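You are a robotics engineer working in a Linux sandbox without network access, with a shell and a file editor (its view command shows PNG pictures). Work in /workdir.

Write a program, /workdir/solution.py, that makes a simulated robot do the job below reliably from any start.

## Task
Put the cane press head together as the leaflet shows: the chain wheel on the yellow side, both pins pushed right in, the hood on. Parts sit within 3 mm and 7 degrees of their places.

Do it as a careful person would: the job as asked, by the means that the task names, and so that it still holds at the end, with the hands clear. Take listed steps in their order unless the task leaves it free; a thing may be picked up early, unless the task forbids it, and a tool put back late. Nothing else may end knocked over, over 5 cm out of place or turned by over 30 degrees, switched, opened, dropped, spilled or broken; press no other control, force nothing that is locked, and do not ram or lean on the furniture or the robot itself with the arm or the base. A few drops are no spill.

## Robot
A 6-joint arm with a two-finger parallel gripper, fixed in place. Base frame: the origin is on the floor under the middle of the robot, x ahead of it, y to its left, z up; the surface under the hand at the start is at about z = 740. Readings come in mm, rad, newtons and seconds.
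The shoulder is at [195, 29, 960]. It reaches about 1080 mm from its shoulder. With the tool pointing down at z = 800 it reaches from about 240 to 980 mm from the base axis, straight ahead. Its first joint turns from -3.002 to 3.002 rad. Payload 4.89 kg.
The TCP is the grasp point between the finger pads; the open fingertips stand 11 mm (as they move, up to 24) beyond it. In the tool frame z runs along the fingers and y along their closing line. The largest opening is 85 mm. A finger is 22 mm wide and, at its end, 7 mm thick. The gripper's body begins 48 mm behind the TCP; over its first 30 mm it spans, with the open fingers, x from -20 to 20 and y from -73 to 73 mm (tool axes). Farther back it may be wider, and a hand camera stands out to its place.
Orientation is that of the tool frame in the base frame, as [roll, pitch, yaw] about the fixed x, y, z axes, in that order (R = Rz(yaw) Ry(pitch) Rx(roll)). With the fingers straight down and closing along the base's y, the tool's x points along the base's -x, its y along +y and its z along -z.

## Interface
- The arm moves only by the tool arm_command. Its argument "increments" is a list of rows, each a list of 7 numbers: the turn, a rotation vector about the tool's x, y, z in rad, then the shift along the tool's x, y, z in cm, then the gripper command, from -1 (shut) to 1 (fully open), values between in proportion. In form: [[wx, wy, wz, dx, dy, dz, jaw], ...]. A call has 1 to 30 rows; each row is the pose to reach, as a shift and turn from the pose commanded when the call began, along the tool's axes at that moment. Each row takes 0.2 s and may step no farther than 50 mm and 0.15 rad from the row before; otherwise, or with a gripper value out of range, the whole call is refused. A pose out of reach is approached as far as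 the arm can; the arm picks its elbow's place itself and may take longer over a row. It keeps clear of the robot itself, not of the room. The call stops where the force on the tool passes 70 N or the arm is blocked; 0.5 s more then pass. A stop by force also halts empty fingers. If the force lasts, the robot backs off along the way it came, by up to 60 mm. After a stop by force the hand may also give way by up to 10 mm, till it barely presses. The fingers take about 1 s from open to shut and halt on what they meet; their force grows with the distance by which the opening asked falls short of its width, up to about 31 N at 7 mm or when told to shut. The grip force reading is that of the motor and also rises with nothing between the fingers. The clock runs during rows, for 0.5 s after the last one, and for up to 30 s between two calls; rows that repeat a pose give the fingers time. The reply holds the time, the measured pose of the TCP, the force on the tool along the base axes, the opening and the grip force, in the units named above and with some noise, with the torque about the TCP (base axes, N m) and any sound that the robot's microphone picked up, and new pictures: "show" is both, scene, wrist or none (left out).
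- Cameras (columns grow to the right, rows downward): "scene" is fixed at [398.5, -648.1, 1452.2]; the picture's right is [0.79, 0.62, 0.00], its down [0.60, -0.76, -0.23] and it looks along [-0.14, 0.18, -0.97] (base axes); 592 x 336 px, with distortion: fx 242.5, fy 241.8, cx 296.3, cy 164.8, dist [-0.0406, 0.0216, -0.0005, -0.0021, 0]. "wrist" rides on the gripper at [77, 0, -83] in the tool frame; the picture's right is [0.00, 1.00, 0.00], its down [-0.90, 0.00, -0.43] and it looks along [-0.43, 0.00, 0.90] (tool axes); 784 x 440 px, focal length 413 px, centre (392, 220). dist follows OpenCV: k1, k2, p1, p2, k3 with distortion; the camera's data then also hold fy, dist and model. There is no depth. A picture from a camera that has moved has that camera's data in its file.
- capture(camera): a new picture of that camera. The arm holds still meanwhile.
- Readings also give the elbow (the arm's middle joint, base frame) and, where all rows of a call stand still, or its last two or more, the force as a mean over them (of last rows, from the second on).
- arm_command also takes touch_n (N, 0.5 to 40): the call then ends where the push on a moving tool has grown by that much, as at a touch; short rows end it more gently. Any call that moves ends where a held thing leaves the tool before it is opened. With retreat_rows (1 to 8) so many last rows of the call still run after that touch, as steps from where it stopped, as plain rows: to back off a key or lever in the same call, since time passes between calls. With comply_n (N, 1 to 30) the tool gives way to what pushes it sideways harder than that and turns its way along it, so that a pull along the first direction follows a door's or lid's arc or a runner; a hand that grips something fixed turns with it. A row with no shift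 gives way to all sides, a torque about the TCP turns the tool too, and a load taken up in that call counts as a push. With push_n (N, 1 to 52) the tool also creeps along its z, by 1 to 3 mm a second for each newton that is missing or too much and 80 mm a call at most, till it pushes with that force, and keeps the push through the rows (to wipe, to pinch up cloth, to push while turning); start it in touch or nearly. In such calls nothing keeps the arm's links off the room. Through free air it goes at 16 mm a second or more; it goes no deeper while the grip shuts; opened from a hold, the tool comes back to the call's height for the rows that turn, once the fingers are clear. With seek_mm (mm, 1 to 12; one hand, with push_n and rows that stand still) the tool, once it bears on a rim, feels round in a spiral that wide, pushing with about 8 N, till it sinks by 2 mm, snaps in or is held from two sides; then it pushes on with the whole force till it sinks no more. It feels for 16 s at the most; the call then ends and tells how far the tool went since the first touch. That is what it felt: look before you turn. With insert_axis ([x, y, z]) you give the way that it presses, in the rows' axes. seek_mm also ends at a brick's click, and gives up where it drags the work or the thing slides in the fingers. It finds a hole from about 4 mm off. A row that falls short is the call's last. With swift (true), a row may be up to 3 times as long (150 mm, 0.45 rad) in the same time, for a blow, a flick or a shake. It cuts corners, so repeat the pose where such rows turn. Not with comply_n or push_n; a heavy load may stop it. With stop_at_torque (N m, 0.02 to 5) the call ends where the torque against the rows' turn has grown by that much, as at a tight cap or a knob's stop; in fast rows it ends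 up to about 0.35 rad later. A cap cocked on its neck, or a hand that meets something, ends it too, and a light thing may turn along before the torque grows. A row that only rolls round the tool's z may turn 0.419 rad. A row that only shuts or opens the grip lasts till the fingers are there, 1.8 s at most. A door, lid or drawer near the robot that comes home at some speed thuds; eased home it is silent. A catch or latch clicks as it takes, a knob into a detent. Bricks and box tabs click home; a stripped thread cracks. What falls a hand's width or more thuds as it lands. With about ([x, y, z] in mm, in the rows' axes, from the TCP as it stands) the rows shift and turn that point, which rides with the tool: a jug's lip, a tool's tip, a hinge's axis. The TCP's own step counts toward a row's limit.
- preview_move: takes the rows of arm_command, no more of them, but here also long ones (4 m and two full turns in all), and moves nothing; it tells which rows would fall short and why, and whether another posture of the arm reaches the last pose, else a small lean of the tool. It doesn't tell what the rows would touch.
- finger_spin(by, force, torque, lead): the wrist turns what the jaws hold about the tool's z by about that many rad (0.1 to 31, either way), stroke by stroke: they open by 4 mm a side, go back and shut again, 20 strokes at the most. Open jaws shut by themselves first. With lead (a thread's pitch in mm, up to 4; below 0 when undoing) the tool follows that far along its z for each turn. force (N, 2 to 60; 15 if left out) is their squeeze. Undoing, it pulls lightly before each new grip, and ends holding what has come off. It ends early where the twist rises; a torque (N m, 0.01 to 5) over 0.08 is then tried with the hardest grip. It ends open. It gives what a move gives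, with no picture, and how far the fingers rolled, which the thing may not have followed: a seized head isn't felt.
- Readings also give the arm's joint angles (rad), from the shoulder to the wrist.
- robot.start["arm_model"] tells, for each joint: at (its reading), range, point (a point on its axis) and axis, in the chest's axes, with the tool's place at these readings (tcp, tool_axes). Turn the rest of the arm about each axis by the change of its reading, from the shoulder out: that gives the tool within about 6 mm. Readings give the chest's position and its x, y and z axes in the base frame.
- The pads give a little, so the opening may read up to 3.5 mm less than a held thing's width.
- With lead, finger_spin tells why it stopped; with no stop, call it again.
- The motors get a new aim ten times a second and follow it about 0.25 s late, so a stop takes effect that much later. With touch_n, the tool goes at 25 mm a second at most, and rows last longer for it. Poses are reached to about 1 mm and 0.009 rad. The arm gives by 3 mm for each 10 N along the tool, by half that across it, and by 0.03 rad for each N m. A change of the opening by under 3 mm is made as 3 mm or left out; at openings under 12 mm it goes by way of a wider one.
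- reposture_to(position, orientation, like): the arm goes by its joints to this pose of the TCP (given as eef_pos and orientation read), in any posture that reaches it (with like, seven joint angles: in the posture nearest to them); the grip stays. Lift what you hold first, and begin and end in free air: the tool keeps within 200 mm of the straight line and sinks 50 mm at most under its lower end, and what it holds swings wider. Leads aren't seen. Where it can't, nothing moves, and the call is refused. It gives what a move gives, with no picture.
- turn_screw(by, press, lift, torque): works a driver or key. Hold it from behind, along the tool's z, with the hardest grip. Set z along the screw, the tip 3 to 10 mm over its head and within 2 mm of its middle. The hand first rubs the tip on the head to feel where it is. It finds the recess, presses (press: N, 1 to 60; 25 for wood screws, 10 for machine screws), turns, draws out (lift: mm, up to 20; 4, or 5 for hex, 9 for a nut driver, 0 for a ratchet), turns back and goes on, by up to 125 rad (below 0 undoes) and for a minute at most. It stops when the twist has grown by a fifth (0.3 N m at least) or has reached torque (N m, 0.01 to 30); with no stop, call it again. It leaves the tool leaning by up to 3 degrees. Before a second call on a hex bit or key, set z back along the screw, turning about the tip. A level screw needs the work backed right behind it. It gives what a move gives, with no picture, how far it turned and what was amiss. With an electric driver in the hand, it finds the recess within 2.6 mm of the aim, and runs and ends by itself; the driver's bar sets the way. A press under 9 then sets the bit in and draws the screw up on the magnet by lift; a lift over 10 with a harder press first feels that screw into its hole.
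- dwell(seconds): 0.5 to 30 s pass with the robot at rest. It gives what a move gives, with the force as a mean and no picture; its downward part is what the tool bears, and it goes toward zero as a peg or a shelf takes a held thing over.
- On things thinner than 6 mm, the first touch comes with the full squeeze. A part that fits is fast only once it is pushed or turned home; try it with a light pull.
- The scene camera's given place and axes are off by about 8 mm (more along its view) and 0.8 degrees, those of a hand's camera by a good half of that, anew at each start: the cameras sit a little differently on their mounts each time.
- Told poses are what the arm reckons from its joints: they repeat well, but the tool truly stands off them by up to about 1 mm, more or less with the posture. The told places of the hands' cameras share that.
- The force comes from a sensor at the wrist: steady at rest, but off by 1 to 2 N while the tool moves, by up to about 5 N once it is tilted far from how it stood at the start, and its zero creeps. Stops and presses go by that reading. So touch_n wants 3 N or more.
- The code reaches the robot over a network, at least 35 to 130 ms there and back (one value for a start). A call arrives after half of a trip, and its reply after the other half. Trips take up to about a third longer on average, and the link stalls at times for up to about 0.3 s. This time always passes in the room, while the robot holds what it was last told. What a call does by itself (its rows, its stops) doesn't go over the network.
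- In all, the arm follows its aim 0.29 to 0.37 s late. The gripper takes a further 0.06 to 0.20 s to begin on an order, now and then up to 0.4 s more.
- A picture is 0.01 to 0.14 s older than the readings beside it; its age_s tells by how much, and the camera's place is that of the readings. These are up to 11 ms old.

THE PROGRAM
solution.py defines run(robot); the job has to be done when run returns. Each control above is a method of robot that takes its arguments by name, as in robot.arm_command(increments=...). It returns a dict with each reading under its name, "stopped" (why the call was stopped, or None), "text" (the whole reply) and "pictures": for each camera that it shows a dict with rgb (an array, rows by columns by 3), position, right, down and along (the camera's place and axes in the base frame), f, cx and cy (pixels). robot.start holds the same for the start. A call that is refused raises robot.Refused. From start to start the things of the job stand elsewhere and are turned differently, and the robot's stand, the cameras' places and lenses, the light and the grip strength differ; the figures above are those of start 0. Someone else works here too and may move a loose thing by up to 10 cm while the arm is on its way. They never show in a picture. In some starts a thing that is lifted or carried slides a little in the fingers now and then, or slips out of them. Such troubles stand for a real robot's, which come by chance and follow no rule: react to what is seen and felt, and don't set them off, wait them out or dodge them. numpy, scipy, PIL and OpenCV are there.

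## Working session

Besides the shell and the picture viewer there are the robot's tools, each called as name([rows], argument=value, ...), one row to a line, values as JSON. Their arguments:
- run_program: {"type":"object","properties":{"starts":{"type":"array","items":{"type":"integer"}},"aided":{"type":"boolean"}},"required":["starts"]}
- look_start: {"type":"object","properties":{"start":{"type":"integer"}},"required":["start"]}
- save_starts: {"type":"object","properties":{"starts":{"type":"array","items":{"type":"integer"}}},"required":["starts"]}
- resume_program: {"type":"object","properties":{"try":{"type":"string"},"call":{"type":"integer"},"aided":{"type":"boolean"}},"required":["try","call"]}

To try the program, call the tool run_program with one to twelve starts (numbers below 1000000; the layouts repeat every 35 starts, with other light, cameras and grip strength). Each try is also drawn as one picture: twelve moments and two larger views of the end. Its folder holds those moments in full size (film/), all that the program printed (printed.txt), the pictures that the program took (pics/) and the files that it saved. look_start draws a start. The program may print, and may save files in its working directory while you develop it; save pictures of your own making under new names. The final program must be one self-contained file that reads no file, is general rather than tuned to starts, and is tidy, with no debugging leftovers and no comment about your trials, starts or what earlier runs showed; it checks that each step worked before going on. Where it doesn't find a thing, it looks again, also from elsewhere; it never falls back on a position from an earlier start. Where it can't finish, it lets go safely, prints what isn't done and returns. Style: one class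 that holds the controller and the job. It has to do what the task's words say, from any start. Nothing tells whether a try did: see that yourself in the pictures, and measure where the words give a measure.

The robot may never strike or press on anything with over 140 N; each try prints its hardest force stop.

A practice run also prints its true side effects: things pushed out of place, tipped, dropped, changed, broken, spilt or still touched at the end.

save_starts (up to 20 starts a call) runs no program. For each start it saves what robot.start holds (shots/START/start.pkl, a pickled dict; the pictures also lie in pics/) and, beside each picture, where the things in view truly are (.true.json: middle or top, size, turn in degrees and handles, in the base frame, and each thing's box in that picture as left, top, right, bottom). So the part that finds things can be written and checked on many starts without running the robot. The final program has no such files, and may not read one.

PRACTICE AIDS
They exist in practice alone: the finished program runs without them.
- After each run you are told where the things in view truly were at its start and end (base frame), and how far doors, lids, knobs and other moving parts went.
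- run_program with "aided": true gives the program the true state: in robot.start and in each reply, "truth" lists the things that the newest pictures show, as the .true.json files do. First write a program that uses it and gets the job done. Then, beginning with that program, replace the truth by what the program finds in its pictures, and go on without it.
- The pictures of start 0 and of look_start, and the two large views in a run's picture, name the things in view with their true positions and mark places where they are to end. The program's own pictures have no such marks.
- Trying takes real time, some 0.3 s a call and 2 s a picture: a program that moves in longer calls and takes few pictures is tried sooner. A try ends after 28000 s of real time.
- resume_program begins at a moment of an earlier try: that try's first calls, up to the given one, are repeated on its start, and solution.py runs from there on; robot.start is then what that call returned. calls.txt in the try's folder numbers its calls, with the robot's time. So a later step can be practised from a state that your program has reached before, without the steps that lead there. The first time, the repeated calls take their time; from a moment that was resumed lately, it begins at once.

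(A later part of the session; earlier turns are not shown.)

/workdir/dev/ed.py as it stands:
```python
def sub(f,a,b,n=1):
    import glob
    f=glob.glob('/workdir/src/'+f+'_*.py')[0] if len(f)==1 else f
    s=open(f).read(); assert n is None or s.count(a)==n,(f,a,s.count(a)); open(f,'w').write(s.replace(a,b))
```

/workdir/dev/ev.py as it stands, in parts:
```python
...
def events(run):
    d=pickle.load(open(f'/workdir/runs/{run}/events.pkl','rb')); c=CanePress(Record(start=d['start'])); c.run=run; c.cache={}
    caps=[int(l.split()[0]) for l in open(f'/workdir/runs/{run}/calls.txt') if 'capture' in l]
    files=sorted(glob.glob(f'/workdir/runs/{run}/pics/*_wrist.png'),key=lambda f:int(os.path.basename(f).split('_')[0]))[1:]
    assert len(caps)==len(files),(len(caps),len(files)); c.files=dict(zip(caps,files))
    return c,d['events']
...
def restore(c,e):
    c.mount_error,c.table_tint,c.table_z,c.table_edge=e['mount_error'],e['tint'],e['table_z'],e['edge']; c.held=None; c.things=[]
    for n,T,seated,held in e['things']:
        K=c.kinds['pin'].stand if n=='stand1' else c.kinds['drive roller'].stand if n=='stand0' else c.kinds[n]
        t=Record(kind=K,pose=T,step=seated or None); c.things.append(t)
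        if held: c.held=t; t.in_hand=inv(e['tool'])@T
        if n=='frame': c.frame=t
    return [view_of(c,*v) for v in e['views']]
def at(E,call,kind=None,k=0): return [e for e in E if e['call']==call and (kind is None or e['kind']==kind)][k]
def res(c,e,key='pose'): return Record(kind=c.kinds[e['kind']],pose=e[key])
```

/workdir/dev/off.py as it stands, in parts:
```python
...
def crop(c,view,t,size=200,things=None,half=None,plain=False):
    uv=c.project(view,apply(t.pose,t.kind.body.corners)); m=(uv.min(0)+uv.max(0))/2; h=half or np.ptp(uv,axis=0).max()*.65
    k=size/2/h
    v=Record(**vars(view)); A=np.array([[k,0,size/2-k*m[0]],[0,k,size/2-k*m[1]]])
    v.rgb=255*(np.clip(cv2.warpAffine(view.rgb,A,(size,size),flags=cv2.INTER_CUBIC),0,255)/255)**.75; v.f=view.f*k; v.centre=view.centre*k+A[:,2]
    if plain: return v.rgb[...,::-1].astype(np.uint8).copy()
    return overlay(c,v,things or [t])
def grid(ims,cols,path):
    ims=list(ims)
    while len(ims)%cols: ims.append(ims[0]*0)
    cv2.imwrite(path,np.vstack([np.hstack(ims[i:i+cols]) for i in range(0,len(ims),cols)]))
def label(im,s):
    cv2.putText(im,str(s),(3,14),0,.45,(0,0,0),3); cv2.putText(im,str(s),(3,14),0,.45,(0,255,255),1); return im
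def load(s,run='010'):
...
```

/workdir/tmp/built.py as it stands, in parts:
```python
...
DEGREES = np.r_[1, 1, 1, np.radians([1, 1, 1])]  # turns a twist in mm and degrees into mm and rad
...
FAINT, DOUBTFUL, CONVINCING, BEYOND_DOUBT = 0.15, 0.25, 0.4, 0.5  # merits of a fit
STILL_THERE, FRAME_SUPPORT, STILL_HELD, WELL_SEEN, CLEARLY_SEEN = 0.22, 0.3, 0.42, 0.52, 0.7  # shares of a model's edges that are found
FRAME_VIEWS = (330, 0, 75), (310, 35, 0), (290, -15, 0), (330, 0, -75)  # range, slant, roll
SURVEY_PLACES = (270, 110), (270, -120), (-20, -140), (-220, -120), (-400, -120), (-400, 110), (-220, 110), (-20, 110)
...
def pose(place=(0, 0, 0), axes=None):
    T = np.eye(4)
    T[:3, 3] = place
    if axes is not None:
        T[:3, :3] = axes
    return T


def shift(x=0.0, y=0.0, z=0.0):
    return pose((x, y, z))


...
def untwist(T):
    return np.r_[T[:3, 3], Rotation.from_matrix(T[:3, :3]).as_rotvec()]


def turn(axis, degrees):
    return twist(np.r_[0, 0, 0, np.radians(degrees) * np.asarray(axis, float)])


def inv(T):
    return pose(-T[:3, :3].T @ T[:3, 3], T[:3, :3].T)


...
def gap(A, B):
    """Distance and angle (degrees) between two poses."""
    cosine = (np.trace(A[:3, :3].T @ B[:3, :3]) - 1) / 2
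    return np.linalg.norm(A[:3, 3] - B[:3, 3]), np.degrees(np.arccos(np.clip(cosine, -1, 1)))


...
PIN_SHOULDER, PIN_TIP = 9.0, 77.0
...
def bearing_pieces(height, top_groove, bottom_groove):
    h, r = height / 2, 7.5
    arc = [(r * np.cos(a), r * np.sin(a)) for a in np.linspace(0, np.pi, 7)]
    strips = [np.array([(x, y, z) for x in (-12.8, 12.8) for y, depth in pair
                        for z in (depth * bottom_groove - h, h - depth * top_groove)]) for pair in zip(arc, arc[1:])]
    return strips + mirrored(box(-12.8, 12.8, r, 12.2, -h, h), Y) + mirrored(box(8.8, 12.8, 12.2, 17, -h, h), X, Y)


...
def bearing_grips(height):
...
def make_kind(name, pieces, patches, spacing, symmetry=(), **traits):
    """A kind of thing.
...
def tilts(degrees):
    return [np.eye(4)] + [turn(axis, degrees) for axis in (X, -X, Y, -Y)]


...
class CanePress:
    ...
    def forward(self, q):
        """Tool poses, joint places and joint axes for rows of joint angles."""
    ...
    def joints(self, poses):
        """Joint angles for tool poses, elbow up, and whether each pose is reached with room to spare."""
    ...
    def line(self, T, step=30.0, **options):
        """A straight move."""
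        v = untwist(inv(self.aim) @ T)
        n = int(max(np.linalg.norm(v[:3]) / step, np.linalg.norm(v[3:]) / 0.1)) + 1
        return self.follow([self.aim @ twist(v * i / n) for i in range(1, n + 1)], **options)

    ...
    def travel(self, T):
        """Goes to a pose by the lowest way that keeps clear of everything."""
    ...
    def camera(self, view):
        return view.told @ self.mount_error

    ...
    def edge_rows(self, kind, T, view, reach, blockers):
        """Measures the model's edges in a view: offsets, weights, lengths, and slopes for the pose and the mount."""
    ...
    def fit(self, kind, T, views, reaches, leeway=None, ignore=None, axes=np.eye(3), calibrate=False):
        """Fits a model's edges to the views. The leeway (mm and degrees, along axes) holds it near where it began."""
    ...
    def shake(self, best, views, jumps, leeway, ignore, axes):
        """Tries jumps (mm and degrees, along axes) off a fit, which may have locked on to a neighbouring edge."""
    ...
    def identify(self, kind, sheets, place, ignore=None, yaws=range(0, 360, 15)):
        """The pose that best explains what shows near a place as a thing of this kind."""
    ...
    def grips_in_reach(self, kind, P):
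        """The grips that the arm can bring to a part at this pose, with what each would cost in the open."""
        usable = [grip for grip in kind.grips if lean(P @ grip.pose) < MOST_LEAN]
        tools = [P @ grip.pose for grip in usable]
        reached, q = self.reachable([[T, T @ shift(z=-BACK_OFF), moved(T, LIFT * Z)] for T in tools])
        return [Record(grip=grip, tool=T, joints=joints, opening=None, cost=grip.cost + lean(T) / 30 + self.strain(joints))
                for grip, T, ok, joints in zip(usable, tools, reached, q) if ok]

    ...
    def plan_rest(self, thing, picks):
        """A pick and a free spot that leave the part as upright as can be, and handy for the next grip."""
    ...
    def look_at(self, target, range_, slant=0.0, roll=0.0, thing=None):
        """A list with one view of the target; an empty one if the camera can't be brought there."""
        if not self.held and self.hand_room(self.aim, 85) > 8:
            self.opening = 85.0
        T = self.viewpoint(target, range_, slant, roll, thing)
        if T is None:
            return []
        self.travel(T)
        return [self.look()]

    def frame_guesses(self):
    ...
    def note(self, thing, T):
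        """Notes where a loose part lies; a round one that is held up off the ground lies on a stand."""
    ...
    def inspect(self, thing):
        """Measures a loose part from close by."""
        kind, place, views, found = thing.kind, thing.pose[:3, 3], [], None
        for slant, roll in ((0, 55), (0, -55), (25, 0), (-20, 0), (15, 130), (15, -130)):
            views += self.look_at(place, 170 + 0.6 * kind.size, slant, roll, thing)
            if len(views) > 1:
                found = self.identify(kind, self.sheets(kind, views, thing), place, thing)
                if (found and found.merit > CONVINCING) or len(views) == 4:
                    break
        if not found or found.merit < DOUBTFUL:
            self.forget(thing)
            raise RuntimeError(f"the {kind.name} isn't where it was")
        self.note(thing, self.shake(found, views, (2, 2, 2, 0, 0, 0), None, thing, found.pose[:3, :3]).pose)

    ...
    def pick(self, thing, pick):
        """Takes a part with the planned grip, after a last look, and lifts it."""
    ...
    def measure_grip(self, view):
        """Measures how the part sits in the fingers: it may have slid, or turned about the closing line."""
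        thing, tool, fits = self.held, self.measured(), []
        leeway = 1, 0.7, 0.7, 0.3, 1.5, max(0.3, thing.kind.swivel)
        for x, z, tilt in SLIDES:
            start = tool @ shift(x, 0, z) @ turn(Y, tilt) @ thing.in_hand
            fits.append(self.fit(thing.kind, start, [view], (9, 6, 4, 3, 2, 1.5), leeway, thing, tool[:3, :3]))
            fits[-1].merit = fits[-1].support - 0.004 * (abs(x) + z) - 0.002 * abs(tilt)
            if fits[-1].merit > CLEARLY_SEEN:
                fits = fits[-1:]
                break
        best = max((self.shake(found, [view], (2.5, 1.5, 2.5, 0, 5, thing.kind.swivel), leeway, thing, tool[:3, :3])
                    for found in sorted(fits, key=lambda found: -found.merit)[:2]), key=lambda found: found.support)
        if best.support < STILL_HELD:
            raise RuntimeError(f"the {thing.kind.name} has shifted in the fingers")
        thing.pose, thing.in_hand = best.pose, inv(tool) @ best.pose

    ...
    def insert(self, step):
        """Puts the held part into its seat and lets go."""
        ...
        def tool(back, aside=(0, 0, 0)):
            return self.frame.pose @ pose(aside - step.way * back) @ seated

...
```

```bash
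cd /workdir; export OMP_NUM_THREADS=1 OPENBLAS_NUM_THREADS=1; grep -h "EXTRA {'out of reach" runs/*/trace.txt | sed 's/.*(row [0-9]*: //; s/;.*//' | sort | uniq -c; grep -l "out of reach" runs/*/trace.txt; f=runs/020_start114/trace.txt; grep -E "EXTRA|RAISE|direct|rest |in hand|creep|seat " $f | sed -n '12,200p' | cut -c1-150 | awk 'NR<8 || NR>52' | head -90; cat dev/slips.py | head -30
```

```text
     15 the arm would meet the robot's body
runs/020_start114/trace.txt
67 137s    seat [-0.0 0.1 -0.0 -0.6 0.9 0.2]
71 146s   direct cost 2.8 lean 0/0 short 55 open 41 w 25
75 152s    creep True left [0.2 -0.0 -0.4] F [-0.4 0.2 0.5]
78       EXTRA {'heard': 'thud'}
78 157s    RAISE the bronze bearing slipped out of the fingers
107 213s   direct None
107 213s   rest cost 2.2 lean 35/55[500 -120 17] up[0.00 1.00 0.00]
417 896s    RAISE the arm was stopped on its way
445 955s   direct cost 9.2 lean 59/30 short 59 open 41 w 25
445 955s   rest cost 1.9 lean 54/35[500 -120 11] up[0.00 0.00 1.00]
446       EXTRA {'out of reach, approached as far as the arm can': "row 11 (row 11: the arm would meet the robot's body; short by 10.0 mm and 0.07 rad
446 961s    RAISE the arm was stopped on its way
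474 1024s   direct cost 9.2 lean 59/30 short 59 open 41 w 25
474 1024s   rest cost 1.9 lean 54/35[500 -120 11] up[0.00 0.00 1.00]
475       EXTRA {'out of reach, approached as far as the arm can': "row 11 (row 11: the arm would meet the robot's body; short by 10.0 mm and 0.07 rad
475 1030s    RAISE the arm was stopped on its way
503 1085s   direct cost 9.2 lean 59/30 short 59 open 41 w 25
503 1085s   rest cost 2.3 lean 54/35[-360 -160 20] up[0.00 0.00 1.00]
505       EXTRA {'out of reach, approached as far as the arm can': "row 2 (row 2: the arm would meet the robot's body; short by 7.0 mm and 0.157 rad)"
505 1094s    RAISE the arm was stopped on its way
533 1152s   direct cost 9.2 lean 59/30 short 59 open 41 w 25
533 1152s   rest cost 1.9 lean 54/35[500 -120 11] up[0.00 0.00 1.00]
534       EXTRA {'out of reach, approached as far as the arm can': "row 11 (row 11: the arm would meet the robot's body; short by 10.0 mm and 0.07 rad
534 1158s    RAISE the arm was stopped on its way
562 1216s   direct cost 8.9 lean 60/30 short 59 open 41 w 25
562 1216s   rest cost 1.9 lean 55/35[500 -120 11] up[0.00 0.00 1.00]
566 1226s    creep True left [0.3 0.3 0.2] F [-1.0 -1.8 -0.6]
570 1238s    creep False left [0.0 0.6 4.1] F [1.1 -1.1 -1.3]
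576 1249s   direct None
576 1249s   rest cost 1.9 lean 35/55[500 -120 17] up[0.00 1.00 0.00]
580 1262s    creep True left [-0.0 -0.3 0.4] F [0.8 -1.8 -2.1]
584 1274s    creep False left [0.2 0.4 5.6] F [-0.6 -1.7 0.0]
590 1285s   direct cost 8.9 lean 60/30 short 59 open 41 w 25
594 1294s    creep True left [-0.3 -0.4 -0.2] F [-1.1 -1.6 -0.4]
598 1303s    in hand [-0.8 0.7 -0.6 0.0 -0.5 0.0] by origin [-1.0 0.7 -0.6] err[-0 1 0] tilt179
600 1310s    creep True left [0.2 0.4 0.3] F [1.3 4.2 -0.4]
602 1314s     view_seat bronze bearing 
606 1320s    seat [0.3 -0.2 -0.3 -0.1 0.2 0.3]
610 1330s   direct cost 0.7 lean 0/0 short 0 open 56 w 40
614 1338s    creep True left [0.4 0.0 -0.1] F [0.2 -0.4 0.2]
618 1345s    in hand [-0.2 -0.4 -1.1 -0.0 0.8 0.1] by origin [-0.1 -0.4 -0.9] err[-1 -0 2] tilt90
620 1356s    creep False left [-0.1 0.0 8.2] F [0.4 -0.6 -4.7]
623 1360s    in hand [0.4 -0.0 -0.8 -0.0 -1.7 -0.2] by origin [0.1 -0.0 -1.1] err[-1 -0 1] tilt93
625 1370s    creep False left [0.5 0.1 8.9] F [0.4 -0.4 -5.2]
628 1374s    in hand [0.6 -0.3 1.8 -0.0 -1.5 -0.4] by origin [0.4 -0.2 1.5] err[-0 -0 -1] tilt93
630 1385s    creep False left [0.5 0.5 6.8] F [1.2 0.6 -5.2]
633 1389s    in hand [1.0 -0.2 1.3 -0.0 -1.7 -0.6] by origin [0.7 -0.1 0.9] err[0 0 -1] tilt93
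635 1400s    creep False left [0.1 -0.4 7.1] F [0.1 -0.4 -4.4]
638 1404s    in hand [0.2 -0.4 2.3 -0.0 -2.8 -0.1] by origin [-0.3 -0.3 1.8] err[-1 -0 1] tilt93
640 1414s    creep False left [0.0 0.5 8.5] F [0.3 -0.6 -5.6]
643 1418s    in hand [0.2 -0.5 2.5 -0.0 -2.6 -0.1] by origin [-0.3 -0.5 2.0] err[-1 -0 1] tilt93
645 1427s    creep False left [0.5 0.6 12.6] F [1.2 -0.6 -6.0]
646 1430s    RAISE the drive roller doesn't go in
648 1437s    creep False left [0.1 0.6 9.5] F [0.1 -1.1 -5.3]
674 1474s     view_seat drive roller 
678 1494s    seat False
682 1504s   direct cost 0.7 lean 0/0 short 0 open 56 w 40
686 1512s    creep True left [0.1 0.7 -0.3] F [0.6 -0.6 0.6]
690 1519s    in hand [0.3 0.3 -0.6 -0.0 -0.1 -0.1] by origin [0.2 0.3 -0.6] err[-0 -1 1] tilt91
692 1529s    creep False left [0.7 0.8 7.9] F [1.0 -0.4 -4.4]
695 1533s    in hand [0.9 0.2 -0.3 -0.0 -1.7 -0.1] by origin [0.6 0.2 -0.6] err[-1 -1 -0] tilt93
697 1543s    creep False left [0.3 0.0 8.1] F [0.2 -0.4 -4.4]
700 1547s    in hand [0.9 0.1 -0.3 -0.0 -2.0 -0.2] by origin [0.5 0.2 -0.7] err[-1 -0 0] tilt93
702 1558s    creep False left [0.5 0.7 8.1] F [0.4 0.8 -4.5]
705 1562s    in hand [0.8 0.1 0.5 0.0 -1.6 0.0] by origin [0.5 0.1 0.2] err[-0 -1 0] tilt93
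707 1572s    creep False left [0.3 -0.2 8.0] F [0.3 -0.3 -6.2]
710 1576s    in hand [1.4 0.3 0.5 0.0 -1.8 -0.1] by origin [1.0 0.3 0.1] err[0 -0 -0] tilt92
712 1587s    creep False left [-0.2 0.5 7.0] F [-0.5 0.1 -4.7]
715 1591s    in hand [1.0 0.6 0.6 0.0 -1.5 -0.3] by origin [0.7 0.7 0.3] err[-0 -1 -1] tilt94
717 1602s    creep False left [1.6 -0.5 8.1] F [2.3 0.9 -4.3]
718 1605s    RAISE the drive roller doesn't go in
720 1613s    creep False left [0.4 0.3 6.1] F [-0.4 -0.8 -5.8]
746 1650s     view_seat drive roller 
750 1670s    seat False
754 1681s   direct cost 0.7 lean 0/0 short 0 open 56 w 40
758 1688s    creep True left [-0.0 0.2 -0.4] F [0.9 -0.5 1.6]
762 1696s    in hand [0.6 0.3 -1.3 -0.0 0.3 0.1] by origin [0.6 0.3 -1.2] err[-1 -1 1] tilt90
764 1706s    creep False left [0.3 0.4 8.2] F [0.3 -0.0 -3.9]
767 1710s    in hand [1.2 0.4 -0.8 0.0 -1.5 -0.0] by origin [0.9 0.4 -1.0] err[-1 -1 1] tilt93
769 1720s    creep False left [0.5 -0.0 8.5] F [0.6 -0.2 -4.0]
772 1724s    in hand [0.9 0.5 -0.9 -0.0 -1.6 -0.1] by origin [0.6 0.5 -1.2] err[-0 -1 0] tilt93
774 1734s    creep False left [0.3 0.5 9.0] F [-0.4 0.1 -5.0]
777 1738s    in hand [1.3 0.2 -0.9 -0.0 -1.9 -0.1] by origin [1.0 0.2 -1.2] err[-0 -1 1] tilt93
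779 1748s    creep False left [0.6 0.3 8.7] F [0.1 -0.6 -4.8]
782 1752s    in hand [0.9 0.1 -1.1 -0.0 -2.5 -0.1] by origin [0.5 0.1 -1.6] err[-1 -1 1] tilt93
784 1763s    creep False left [-0.5 0.3 8.6] F [-0.0 0.3 -4.5]
787 1767s    in hand [0.9 0.2 -1.0 -0.0 -2.8 -0.1] by origin [0.4 0.2 -1.5] err[-1 -1 1] tilt93
789 1776s    creep False left [0.4 0.8 20.1] F [1.1 -0.4 -5.6]
790 1778s    RAISE the drive roller doesn't go in
792 1786s    creep False left [-0.2 -0.3 5.6] F [-0.2 -1.1 -5.4]
import sys,re,glob
for p in sys.argv[1:]:
  for f in sorted(glob.glob(f'/workdir/runs/{p}/trace.txt')):
    L=open(f).read().split('\n'); last={}
    for i,l in enumerate(L):
        m=re.search(r'identify (\w+).*?(\[-?\d+ -?\d+ -?\d+\]) up',l)
        if m: last[m[1]]=m[2]
        m=re.search(r'RAISE the (\w+).* (slipped|has been moved|failed|isn.t where)',l) if 'grip on' not in l else re.search(r'grip on the (\w+).* (failed)',l)
        if m:
            nxt=next((x for x in L[i:] if 'locate '+m[1] in x),'')
            print(f.split('/')[-2],l.split()[0],m[1],m[2],last.get(m[1]),'->',re.sub(r'.*locate \D+','',nxt))
```

View /workdir/runs/020_start114/film.png

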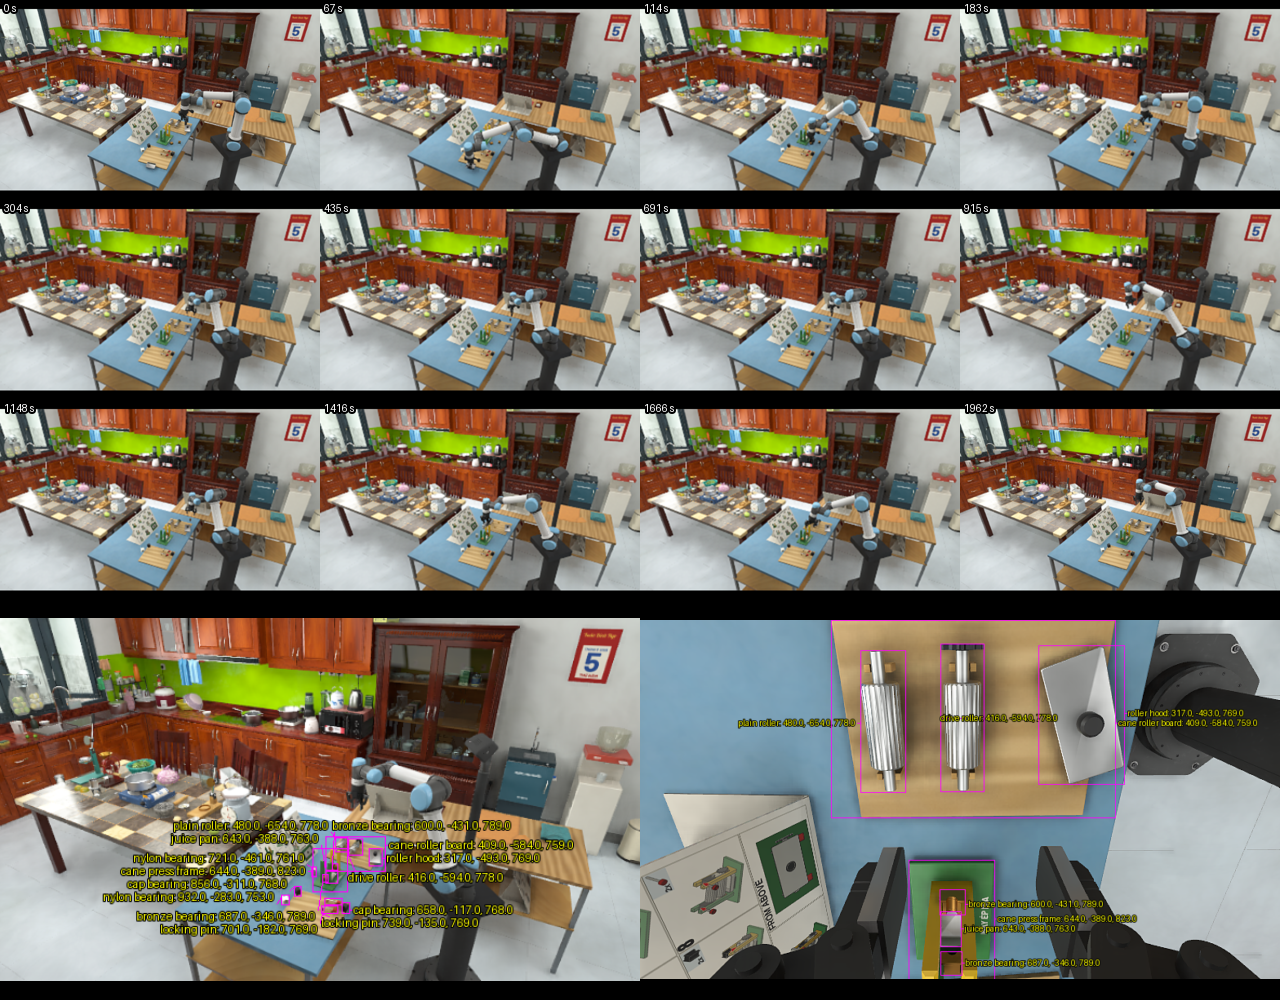

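```bash
cd /workdir; export OMP_NUM_THREADS=1 OPENBLAS_NUM_THREADS=1; grep -E "^(107|122|562|576|590|598|606) " runs/020_start114/trace.txt | grep -E "identify|fit bronze|shake" | cut -c1-150; cat > tmp/q4.py <<'E'
import sys; sys.path.insert(0,'/workdir/dev')
from ev import *
c,E=events('020_start114'); ims=[]
for call in (107,122,576,590,598,606):
    e=at(E,call,'bronze bearing'); V=restore(c,e); t=res(c,e)
    for v in (V+V)[:2]: ims+=[label(crop(c,v,t,230,plain=True),call),crop(c,v,t,230)]
grid(ims,8,'tmp/o.png')
E
python3 tmp/q4.py
```

```text
107 213s    identify bronze bearing sup 0.65 len 1047 match 0 merit 0.45 err[-13 49 1] tilt0[6 -119 11] up[0.00 -0.01 -1.00]
107 213s    shake 0.65 -> 0.65 [0.0 0.0 0.0 0.0 0.0 0.0]
122 250s    identify bronze bearing sup 0.69 len 1234 match 0 merit 0.59 err[-0 -0 1] tilt90[500 -123 17] up[-0.00 1.00 0.01]
122 250s    shake 0.69 -> 0.69 [0.0 0.0 0.0 0.0 0.0 0.0]
562 1216s    identify bronze bearing sup 0.61 len 1190 match 0 merit 0.52 err[-0 -0 -0] tilt90[500 -122 16] up[-0.00 -1.00 -0.01]
562 1216s    shake 0.61 -> 0.61 [0.0 0.0 0.0 0.0 0.0 0.0]
576 1249s    identify bronze bearing sup 0.71 len 1067 match 0 merit 0.47 err[-1 -0 1] tilt180[499 -120 11] up[0.01 -0.00 -1.00]
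576 1249s    shake 0.71 -> 0.71 [0.0 0.0 0.0 0.0 0.0 0.0]
590 1285s    identify bronze bearing sup 0.62 len 1192 match 0 merit 0.51 err[-1 -0 0] tilt90[500 -121 16] up[0.00 1.00 -0.01]
590 1285s    shake 0.62 -> 0.62 [0.0 0.0 0.0 0.0 0.0 0.0]
598 1303s      fit bronze bearing sup 0.67 len 753 err[-0 1 0] tilt179 moved [0.7 -0.6 1.0 -0.5 -0.0 -0.0]
598 1303s      shake 0.67 -> 0.67 [0.0 0.0 0.0 0.0 0.0 0.0]
598 1303s      shake 0.63 -> 0.66 [-0.1 0.4 0.2 0.0 -0.0 -0.1]
606 1320s      fit bronze bearing sup 0.59 len 528 err[-0 0 1] tilt180 moved [0.3 -0.2 -0.3 -0.1 0.2 0.3]
606 1320s      shake 0.59 -> 0.59 [0.0 0.0 0.0 0.0 0.0 0.0]
```

View /workdir/tmp/o.png

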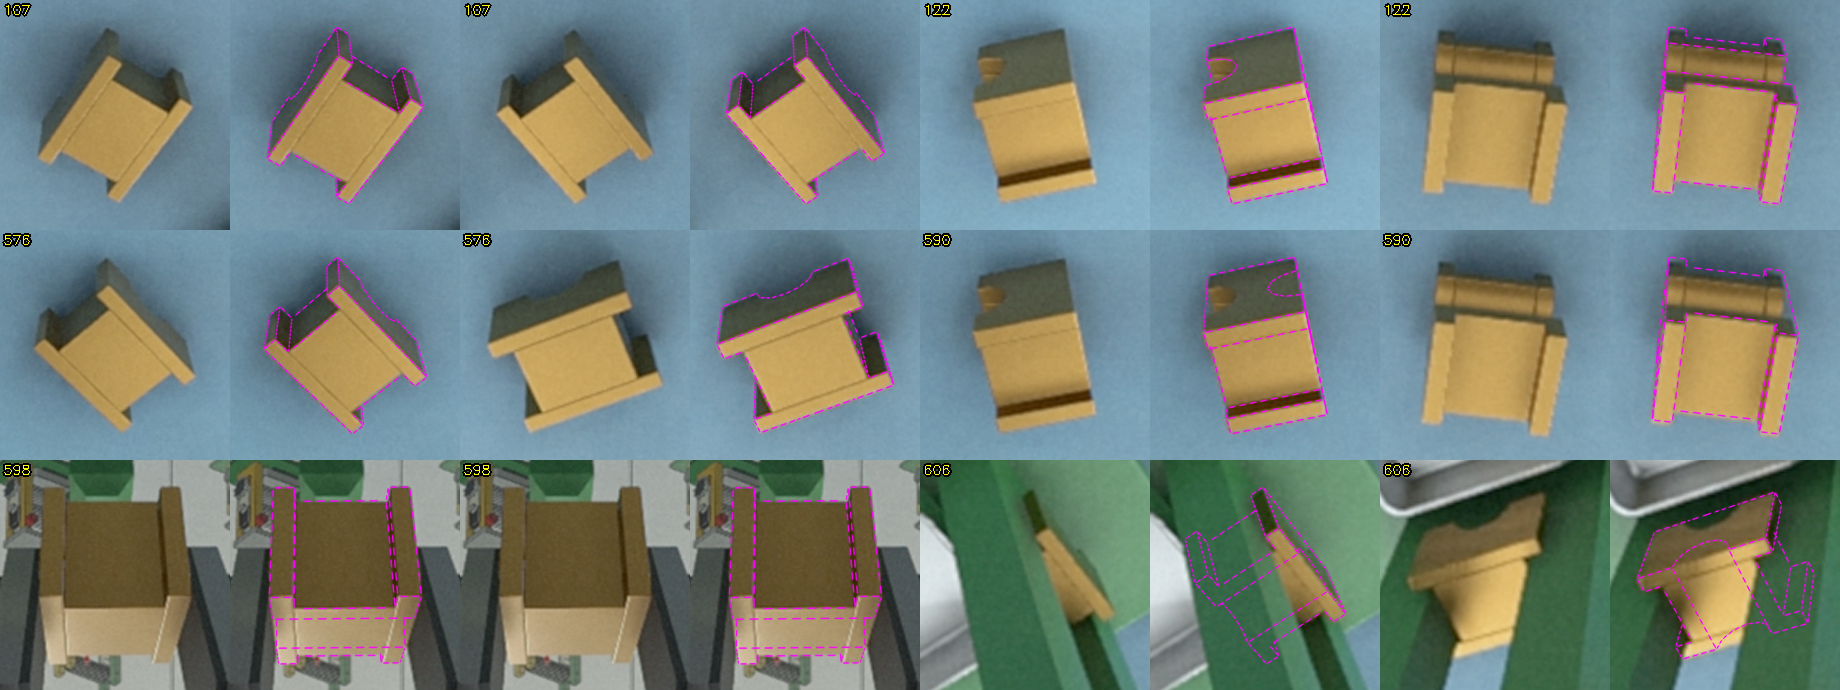

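```bash
cd /workdir; export OMP_NUM_THREADS=1 OPENBLAS_NUM_THREADS=1; cat dev/reid.py; cat > tmp/q5.py <<'E'
import sys; sys.path.insert(0,'/workdir/dev')
from ev import *
rows=[]
for p in sys.argv[2:]:
  for f in sorted(glob.glob(f'/workdir/runs/{p}/events.pkl')):
    try: c,E=events(f.split('/')[-2])
    except AssertionError: continue
    for e in E:
        if e['kind'] not in('bronze bearing','cap bearing') or e.get('pose') is None: continue
        w=e['where']
        if not((w=='inspect' and e['tag']=='identify') or w=='measure_grip'): continue
        c.cache={}; V=restore(c,e); K=c.kinds[e['kind']]
        me=c.held if w=='measure_grip' else min([t for t in c.things if t.kind is K],key=lambda t:gap(t.pose,e['pose'])[0])
        lee,ax=((1,.7,.7,.3,1.5,.3),e['tool'][:3,:3]) if w=='measure_grip' else (None,np.eye(3))
        P=e['pose']
        if w=='measure_grip':
            c.measured=lambda:e['tool']
            try: c.measure_grip(V[0])
            except RuntimeError: continue
            P=me.pose
        a,b=[c.fit(K,T,V,(3,2,1.5),lee,me,ax) for T in(P,P@turn(X,180))]
        rows.append((c.run,e['call'],w[:4],K.name[:3],int(np.abs(P[2,:3]).argmax()),a.support,b.support,a.score,b.score,a.length,b.length))
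pickle.dump(rows,open(sys.argv[1],'wb'))
E
python3 tmp/q5.py tmp/f1.pkl '020*' '019*' & python3 tmp/q5.py tmp/f2.pkl '016*' '015*'; wait; cat > tmp/q6.py <<'E'
import pickle,numpy as np
R=pickle.load(open('tmp/f1.pkl','rb'))+pickle.load(open('tmp/f2.pkl','rb'))
for w in('insp','meas'):
  for k in('bro','cap'):
    L=[r for r in R if r[2]==w and r[3]==k]; ds=np.array([r[5]-r[6] for r in L]); dc=np.array([(r[7]-r[8])/max(r[9],r[10]) for r in L])
    print(w,k,len(L),'support diff',np.percentile(ds,[0,5,25,50,100]).round(3),'score diff',np.percentile(dc,[0,5,25,50,100]).round(3))
    for i in np.argsort(dc)[:7]: print('    ',L[i][:5],np.round(L[i][5:7],2),np.round(L[i][7:]),round(dc[i],3))
E
python3 tmp/q6.py
```

```text
# replays the inspections of runs
import sys; sys.path.insert(0,'/workdir/dev')
from ev import *
M={}
for p in sys.argv[1:]:
  for f in sorted(glob.glob(f'/workdir/runs/{p}/events.pkl')):
    c,E=events(f.split('/')[-2])
    for e in E:
        if e['tag']!='identify' or e['where']!='inspect' or not e['views']: continue
        V=restore(c,e); K=c.kinds[e['kind']]; p=e['start'][:3,3]
        ig=min([t for t in c.things if t.kind is K and not t.step],key=lambda t:gap(t.pose,pose(p))[0])
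        t=time.process_time(); g=c.identify(K,c.sheets(K,V,ig),p,ig); t=time.process_time()-t
        M.setdefault(K.name,[]).append((g.merit if g else 0,t))
        if g is None or e['pose'] is None: print(c.run,e['call'],K.name,g and g.merit,e['pose'] is None); continue
        d,a,_=referr(g,[Record(kind=K,pose=e['pose'])])
        if d>2 or a>4 or g.merit<0.42: print(c.run,e['call'],K.name,'%.2f moved %.1f %.0f'%(g.merit,d,a),np.round(g.pose[2,:3],2),flush=True)
for k,v in M.items(): v=np.array(v); print(k,len(v),np.percentile(v[:,0],[0,10,50,100]).round(2),'t %.1f'%v[:,1].mean())
insp bro 112 support diff [-0.009  0.023  0.08   0.112  0.221] score diff [-0.022  0.053  0.14   0.181  0.27 ]
     ('020_start114', 590, 'insp', 'bro', 1) [0.61 0.59] [ 457.  484. 1123. 1230.] -0.022
     ('020_start114', 562, 'insp', 'bro', 1) [0.61 0.59] [ 488.  480. 1191. 1231.] 0.006
     ('015_start18', 112, 'insp', 'bro', 1) [0.43 0.43] [203. 180. 896. 790.] 0.026
     ('020_start114', 122, 'insp', 'bro', 1) [0.69 0.67] [ 602.  560. 1235. 1197.] 0.034
     ('020_start114', 269, 'insp', 'bro', 1) [0.7  0.68] [ 617.  567. 1231. 1193.] 0.041
     ('020_start114', 298, 'insp', 'bro', 1) [0.73 0.7 ] [ 657.  594. 1233. 1195.] 0.051
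     ('020_start114', 445, 'insp', 'bro', 1) [0.7  0.66] [ 576.  514. 1150. 1122.] 0.054
insp cap 102 support diff [-0.033  0.075  0.133  0.171  0.229] score diff [0.012 0.051 0.081 0.097 0.169]
     ('015_start24', 203, 'insp', 'cap', 1) [0.7  0.64] [ 693.  675. 1373. 1537.] 0.012
     ('016_start19', 247, 'insp', 'cap', 1) [0.55 0.5 ] [ 525.  494. 1485. 1661.] 0.019
     ('016_start19', 232, 'insp', 'cap', 1) [0.65 0.68] [ 478.  443. 1069.  924.] 0.032
     ('015_start21', 227, 'insp', 'cap', 1) [0.72 0.64] [ 712.  641. 1361. 1467.] 0.049
     ('016_start27', 186, 'insp', 'cap', 1) [0.67 0.58] [ 609.  539. 1296. 1402.] 0.05
     ('016_start30', 235, 'insp', 'cap', 1) [0.7  0.66] [ 776.  698. 1541. 1510.] 0.05
     ('020_start118', 191, 'insp', 'cap', 2) [0.56 0.45] [ 436.  359. 1223. 1450.] 0.053
meas bro 80 support diff [-0.134 -0.036 -0.001  0.017  0.072] score diff [-0.026  0.075  0.11   0.129  0.173]
     ('020_start114', 598, 'meas', 'bro', 2) [0.68 0.81] [360. 380. 754. 621.] -0.026
     ('020_start117', 79, 'meas', 'bro', 2) [0.72 0.78] [359. 311. 685. 540.] 0.071
     ('016_start0', 79, 'meas', 'bro', 2) [0.7  0.75] [406. 348. 814. 638.] 0.071
     ('015_start20', 118, 'meas', 'bro', 2) [0.73 0.76] [395. 341. 751. 612.] 0.072
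     ('015_start25', 73, 'meas', 'bro', 2) [0.72 0.74] [355. 303. 689. 558.] 0.076
     ('019_start107', 79, 'meas', 'bro', 2) [0.75 0.78] [366. 313. 670. 539.] 0.079
     ('015_start25', 93, 'meas', 'bro', 2) [0.77 0.81] [405. 344. 711. 567.] 0.086
meas cap 77 support diff [0.096 0.11  0.117 0.125 0.149] score diff [0.001 0.015 0.025 0.028 0.044]
     ('016_start30', 321, 'meas', 'cap', 2) [0.72 0.62] [348. 347. 670. 819.] 0.001
     ('016_start4', 319, 'meas', 'cap', 2) [0.71 0.59] [337. 327. 668. 829.] 0.012
     ('020_start122', 210, 'meas', 'cap', 2) [0.76 0.64] [356. 347. 639. 795.] 0.012
     ('015_start24', 226, 'meas', 'cap', 2) [0.73 0.62] [339. 329. 639. 790.] 0.013
     ('020_start118', 199, 'meas', 'cap', 2) [0.71 0.6 ] [377. 363. 737. 913.] 0.016
     ('016_start30', 341, 'meas', 'cap', 2) [0.77 0.65] [406. 392. 716. 869.] 0.016
     ('020_start108', 227, 'meas', 'cap', 2) [0.73 0.61] [342. 326. 648. 788.] 0.02
```

```bash
cd /workdir; export OMP_NUM_THREADS=1 OPENBLAS_NUM_THREADS=1; cat > tmp/q7.py <<'E'
import sys; sys.path.insert(0,'/workdir/dev')
from ev import *
import built
c,E=events('020_start114'); ims=[]
for call in (122,590):
    e=at(E,call,'bronze bearing'); V=restore(c,e); K=c.kinds[e['kind']]; me=min([t for t in c.things if t.kind is K],key=lambda t:gap(t.pose,e['pose'])[0])
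    P=e['pose']@(turn(X,180) if call==590 else np.eye(4))
    f=c.shake(c.fit(K,P,V,(4,3,2,1.5),None,me),V,(2,2,2,0,0,0),None,me,P[:3,:3]); print(call,f.support,f.score,f.length,np.round(untwist(inv(P)@f.pose)/DEGREES,1))
    for v in V:
        rec=[]; old=built.find_edges
        def fe(view,uv,n,r): o=old(view,uv,n,r); rec.append((uv,n,*o)); return o
        built.find_edges=fe; c.edge_rows(K,f.pose,v,3,[]); built.find_edges=old
        uv,n,off,cl=rec[0]; m=uv.mean(0); k=7; A=np.array([[k,0,350-k*m[0]],[0,k,350-k*m[1]]])
        im=(255*(cv2.warpAffine(v.rgb,A,(700,700),flags=cv2.INTER_CUBIC)/255.)**.7)[...,::-1].astype(np.uint8).copy()
        for p,nn,o,q in zip(uv,n,off,cl):
            a=A@np.r_[p,1]; b=A@np.r_[p+nn*o,1]; good=q*np.exp(-(o/.7)**2)
            cv2.circle(im,tuple(a.astype(int).tolist()),2,(0,int(255*good),int(255*(1-good))),-1); cv2.line(im,tuple(a.astype(int).tolist()),tuple(b.astype(int).tolist()),(255,255,255),1)
        ims.append(im[60:640,100:600])
grid(ims,4,'tmp/o.png')
E
python3 tmp/q7.py
```

```text
122 0.6871522971565688 601.6243368956764 1234.9820382809705 [ 0.  0. -0.  0. -0.  0.]
590 0.6195279685909219 481.44638368090983 1147.5906726742314 [ 0.1 -0.3 -0.3 -0.4 -0.5 -0.2]
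```

View /workdir/tmp/o.png

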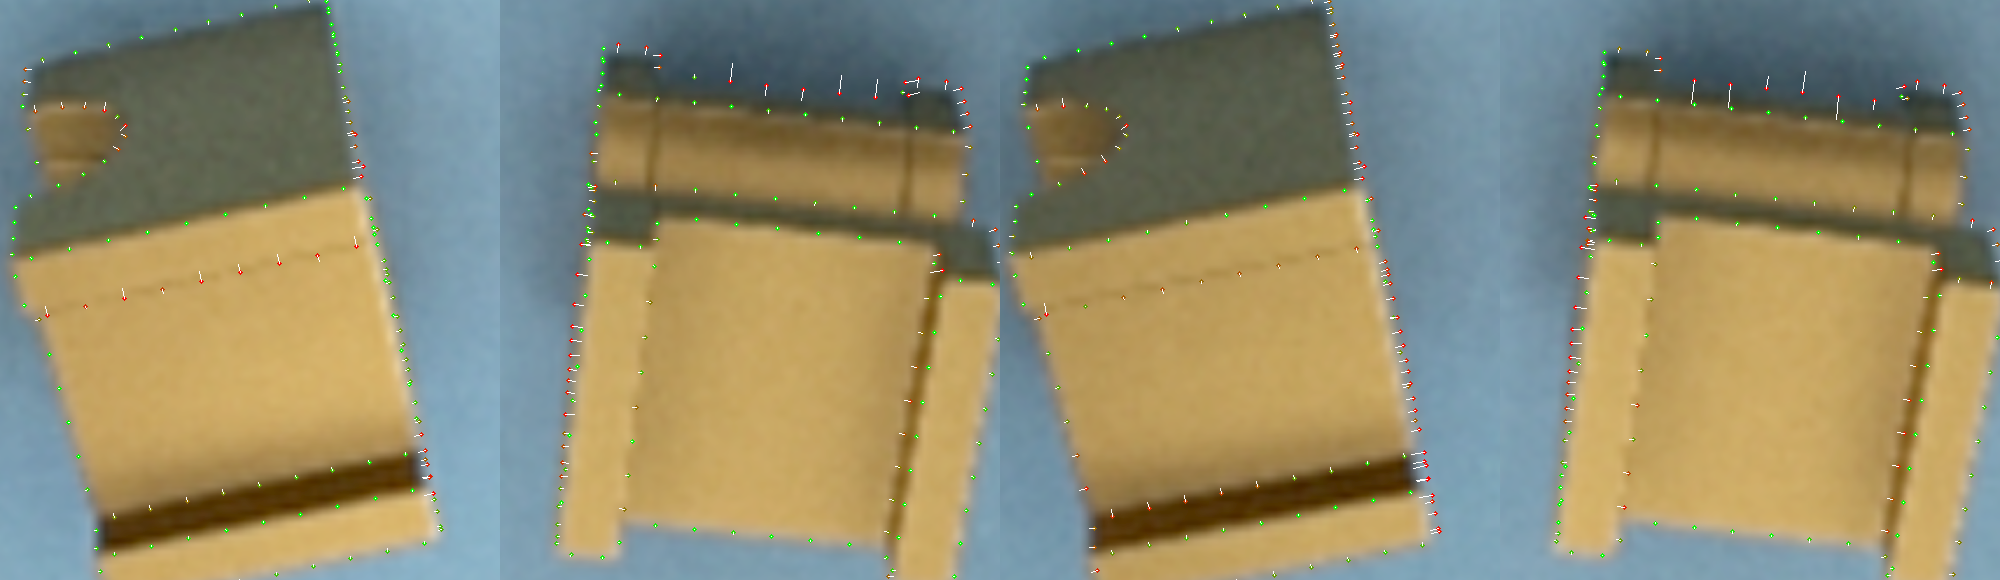

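```bash
cd /workdir; export OMP_NUM_THREADS=1 OPENBLAS_NUM_THREADS=1; PYTHONPATH=dev python3 - <<'E'
from ed import sub
sub('a','''def skin(body, spacing):''','''def some_edges(body, keep):
    """The same body with only some of its edge samples."""
    return Record(**{**vars(body), **{key: getattr(body, key)[keep] for key in ("point", "step", "n1", "n2", "crease")}})


def skin(body, spacing):''')
sub('b','''    h, r = height / 2, 7.5
''','''    h, r = height / 2, GROOVE
''')
sub('b','''PIN_SHOULDER, PIN_TIP = 9.0, 77.0
''','''PIN_SHOULDER, PIN_TIP = 9.0, 77.0
GROOVE = 7.5  # radius
''')
sub('b','''    return make_kind(name, bearing_pieces(height, top_groove, bottom_groove), [(colour, patch)], 2.5, symmetry,
                     rests=[np.eye(4), turn(X, 90), turn(Y, 90), turn(X, 180)], tilts=tilts(22),
                     grips=bearing_grips(height), slide=60)
''','''    kind = make_kind(name, bearing_pieces(height, top_groove, bottom_groove), [(colour, patch)], 2.5, symmetry,
                     rests=[np.eye(4), turn(X, 90), turn(Y, 90), turn(X, 180)], tilts=tilts(22),
                     grips=bearing_grips(height), slide=60)
    if top_groove != bottom_groove:
        kind.telltale = some_edges(kind.body, np.abs(kind.body.point[:, 1]) < GROOVE + 0.1)
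    return kind
''')
sub('b','''foil={}, snug=2.3, swivel=0)''','''foil={}, snug=2.3, swivel=0, telltale=None)''')
sub('b','''being held by a round knob.
''','''being held by a round knob;
    telltale: the edges that tell its top from its bottom.
''')
sub('e','''    def edge_rows(self, kind, T, view, reach, blockers):''','''    def edge_rows(self, body, T, view, reach, blockers):''')
sub('e','''        body, camera = kind.body, self.camera(view)
''','''        camera = self.camera(view)
''')
sub('e','''[self.edge_rows(kind, T, view, reach, blockers) for view in views]''','''[self.edge_rows(kind.body, T, view, reach, blockers) for view in views]''')
sub('e','''    def sheets(self,''','''    def groove_lead(self, kind, T, views, ignore):
        """By how many pixels of edge a bearing's groove shows better where the pose has it than on the other side."""
        if kind.telltale is None:
            return np.inf
        scores, blockers = [], self.blockers(T, kind.size, views, ignore)
        for P in (T, T @ turn(X, 180)):
            offset, clear, length = np.vstack([self.edge_rows(kind.telltale, P, view, 3, blockers) for view in views])[:, :3].T
            scores.append(length @ (clear * np.exp(-(offset / 1.5) ** 2) - 0.45))
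        return scores[0] - scores[1]

    def sheets(self,''')
E
sed -i 's/        a,b=\[c.fit(K,T,V,(3,2,1.5),lee,me,ax) for T in(P,P@turn(X,180))\]/        if w!="measure_grip": P=c.shake(c.fit(K,P,V,(1.5,),None,me),V,(2,2,2,0,0,0),None,me,P[:3,:3]).pose/; s/,a.support,b.support,a.score,b.score,a.length,b.length))/,len(V),c.groove_lead(K,P,V,me),round(P[2,2],1)))/' tmp/q5.py
python3 tmp/q5.py tmp/f1.pkl '020*' '019*' '014*' & python3 tmp/q5.py tmp/f2.pkl '016*' '015*' '013*'; wait; cat > tmp/q6.py <<'E'
import pickle,numpy as np
R=pickle.load(open('tmp/f1.pkl','rb'))+pickle.load(open('tmp/f2.pkl','rb'))
for w in('insp','meas'):
  for k in('bro','cap'):
    L=[r for r in R if r[2]==w and r[3]==k]; d=np.array([r[6] for r in L])
    print(w,k,len(L),'lead',np.percentile(d,[0,5,25,50,100]).round())
    for i in np.argsort(d)[:7]: print('    ',L[i][:6],round(d[i]),L[i][7])
E
python3 tmp/q6.py
```

```text
insp bro 135 lead [-16.  64. 175. 211. 285.]
     ('020_start114', 590, 'insp', 'bro', 1, 2) -16 -0.0
     ('020_start114', 562, 'insp', 'bro', 1, 2) -7 -0.0
     ('015_start18', 112, 'insp', 'bro', 1, 2) 31 -0.1
     ('020_start114', 386, 'insp', 'bro', 1, 2) 58 0.0
     ('020_start114', 210, 'insp', 'bro', 1, 2) 61 0.0
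     ('020_start114', 269, 'insp', 'bro', 1, 2) 61 -0.0
     ('020_start114', 327, 'insp', 'bro', 1, 2) 62 0.0
insp cap 123 lead [ 36. 102. 169. 184. 236.]
     ('016_start19', 232, 'insp', 'cap', 1, 2) 36 -0.0
     ('015_start24', 203, 'insp', 'cap', 1, 2) 47 -0.0
     ('016_start30', 235, 'insp', 'cap', 1, 2) 76 -0.0
     ('015_start24', 188, 'insp', 'cap', 1, 2) 78 -0.0
     ('016_start19', 247, 'insp', 'cap', 1, 2) 79 -0.0
     ('016_start27', 186, 'insp', 'cap', 1, 2) 99 -0.0
     ('015_start21', 227, 'insp', 'cap', 1, 2) 101 -0.0
meas bro 143 lead [-51.  43.  56.  69.  92.]
     ('020_start114', 598, 'meas', 'bro', 2, 1) -51 1.0
     ('016_start0', 79, 'meas', 'bro', 2, 1) 26 1.0
     ('015_start24', 94, 'meas', 'bro', 2, 1) 31 1.0
     ('015_start24', 59, 'meas', 'bro', 2, 1) 31 1.0
     ('019_start107', 79, 'meas', 'bro', 2, 1) 38 1.0
     ('015_start25', 93, 'meas', 'bro', 2, 1) 41 1.0
     ('016_start30', 94, 'meas', 'bro', 2, 1) 42 1.0
meas cap 195 lead [31. 49. 52. 59. 75.]
     ('016_start30', 321, 'meas', 'cap', 2, 1) 31 1.0
     ('016_start4', 319, 'meas', 'cap', 2, 1) 43 1.0
     ('019_start106', 194, 'meas', 'cap', 2, 1) 44 1.0
     ('016_start32', 200, 'meas', 'cap', 2, 1) 44 1.0
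     ('015_start24', 226, 'meas', 'cap', 2, 1) 44 1.0
     ('015_start24', 246, 'meas', 'cap', 2, 1) 46 1.0
     ('016_start30', 341, 'meas', 'cap', 2, 1) 46 1.0
```

```bash
cd /workdir; export OMP_NUM_THREADS=1 OPENBLAS_NUM_THREADS=1; PYTHONPATH=dev python3 - <<'E'
from ed import sub
sub('a','''FRAME_VIEWS =''','''CLEAR_GROOVE = 60.0  # pixels of edge
FRAME_VIEWS =''')
sub('g','''        kind, place, views, found = thing.kind, thing.pose[:3, 3], [], None
''','''        kind, place, views, found, lead = thing.kind, thing.pose[:3, 3], [], None, 0
''')
sub('g','''slant, roll, thing)
            if len(views) > 1:
                found = self.identify(kind, self.sheets(kind, views, thing), place, thing)
                if (found and found.merit > CONVINCING) or len(views) == 4:
                    break
''','''slant, roll + self.variation[2] / 2, thing)
            if len(views) > 1:
                found = self.identify(kind, self.sheets(kind, views, thing), place, thing)
                lead = self.groove_lead(kind, found.pose, views, thing) if found else 0
                if (lead > CLEAR_GROOVE and found.merit > CONVINCING) or len(views) == 4:
                    break
''')
sub('g','''        self.note(thing, self.shake(''','''        if lead < 0:
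            found = self.fit(kind, found.pose @ turn(X, 180), views, (3, 2, 1.5), ignore=thing)
        self.note(thing, self.shake(''')
sub('h','''        thing.pose, thing.in_hand = best.pose''','''        if self.groove_lead(thing.kind, best.pose, [view], thing) < -CLEAR_GROOVE / 5:
            raise RuntimeError(f"the {thing.kind.name} is held upside down")
        thing.pose, thing.in_hand = best.pose''')
E
cat > tmp/q8.py <<'E'
import sys; sys.path.insert(0,'/workdir/dev')
from ev import *
np.set_printoptions(precision=2,suppress=True,linewidth=200)
c,E=events('020_start114')
print('range',c.arm.range.T, 'points',c.arm.point, sep='\n'); print({k:v for k,v in c.robot.start['arm_model'].items() if k not in('at','range','point','axis')})
for call in (122,151,562):
    e=at(E,call,'bronze bearing'); V=restore(c,e); K=c.kinds[e['kind']]; me=min([t for t in c.things if t.kind is K],key=lambda t:gap(t.pose,e['pose'])[0]); me.pose=e['pose']
    r=c.plan_rest(me,c.grips_in_reach(K,me.pose)); T=r.pick.tool@shift(z=-45)
    q=c.joints([e['tool'],T])[0]; _,P,A=c.forward(q); print(call,'q',q,'\n tcp',T[:3,3],'z',T[:3,2],'\n',P[1].round())
    c.aim=e['tool']; c.reply=dict(opening=41); c.opening=41; path=[]; c.follow=lambda p,**k: path.extend(p) or True
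    c.travel(T); print(len(path)); print(c.joints(path[8:13])[0])
E
python3 tmp/q8.py
```

```text
range
[[-2.97 -1.66  0.03 -1.15 -2.97 -3.05]
 [ 2.97  1.95  2.86  4.76  2.97  3.05]]
points
[[  60.      0.01  959.8 ]
 [ 136.08  115.13  959.8 ]
 [  58.5     9.41 1384.8 ]
 [ 384.44 -206.12 1353.5 ]
 [ 454.52 -100.11 1353.5 ]
 [ 538.13 -155.39 1253.7 ]]
{'slides': [False, False, False, False, False, False, False], 'tcp': [538.3, -155.6, 151.8], 'tool_axes': [[-1.0, -0.0002, -0.0018], [-0.0002, 1.0, -0.0009], [0.0018, -0.0009, -1.0]]}
122 q [[-1.57  0.57  1.6   2.17  1.57 -1.17]
 [-1.97  0.69  2.06  2.93  0.64 -1.36]] 
 tcp [ 155.25 -627.16  798.67] z [ 0.7  -0.4  -0.59] 
 [[  60.    0.  960.]
 [ 187.  -53.  960.]
 [ -38. -254. 1287.]
 [ -95. -390.  923.]
 [  23. -439.  923.]
 [  55. -570.  882.]]
15
[[-1.9   0.53  1.98  2.65  0.8  -1.32]
 [-1.94  0.52  2.03  2.72  0.69 -1.35]
 [-1.97  0.52  2.06  2.75  0.64 -1.36]
 [-1.97  0.56  2.06  2.8   0.64 -1.36]
 [-1.97  0.65  2.06  2.88  0.64 -1.36]]
151 q [[-1.57  0.57  1.61  2.18  1.57 -1.17]
 [-1.97  0.7   2.06  2.93  0.63  1.78]] 
 tcp [ 155.18 -626.94  798.19] z [ 0.71 -0.4  -0.58] 
 [[  60.    0.  960.]
 [ 187.  -53.  960.]
 [ -39. -254. 1286.]
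 [ -95. -389.  922.]
 [  22. -438.  922.]
 [  55. -570.  881.]]
32
[[-1.67  0.54  1.71  2.29  1.34 -0.43]
 [-1.69  0.54  1.73  2.32  1.3  -0.32]
 [-1.7   0.54  1.75  2.34  1.26 -0.2 ]
 [-1.72  0.54  1.77  2.37  1.22 -0.08]
 [-1.73  0.54  1.78  2.39  1.19  0.04]]
562 q [[-1.57  0.57  1.61  2.18  1.57 -1.18]
 [-1.29  1.23  0.58  1.01  2.18 -0.51]] 
 tcp [ 251.65 -682.28  796.22] z [-0.72  0.41 -0.57] 
 [[  60.    0.  960.]
 [ 193.   38.  960.]
 [ 178. -384. 1100.]
 [ 283. -749. 1006.]
 [ 406. -714. 1006.]
 [ 353. -740.  877.]]
15
[[-1.34  1.06  0.7   1.11  2.07 -0.63]
 [-1.31  1.14  0.57  0.95  2.15 -0.55]
 [-1.29  1.17  0.51  0.88  2.18 -0.51]
 [-1.29  1.19  0.52  0.91  2.18 -0.51]
 [-1.29  1.22  0.56  0.98  2.18 -0.51]]
```

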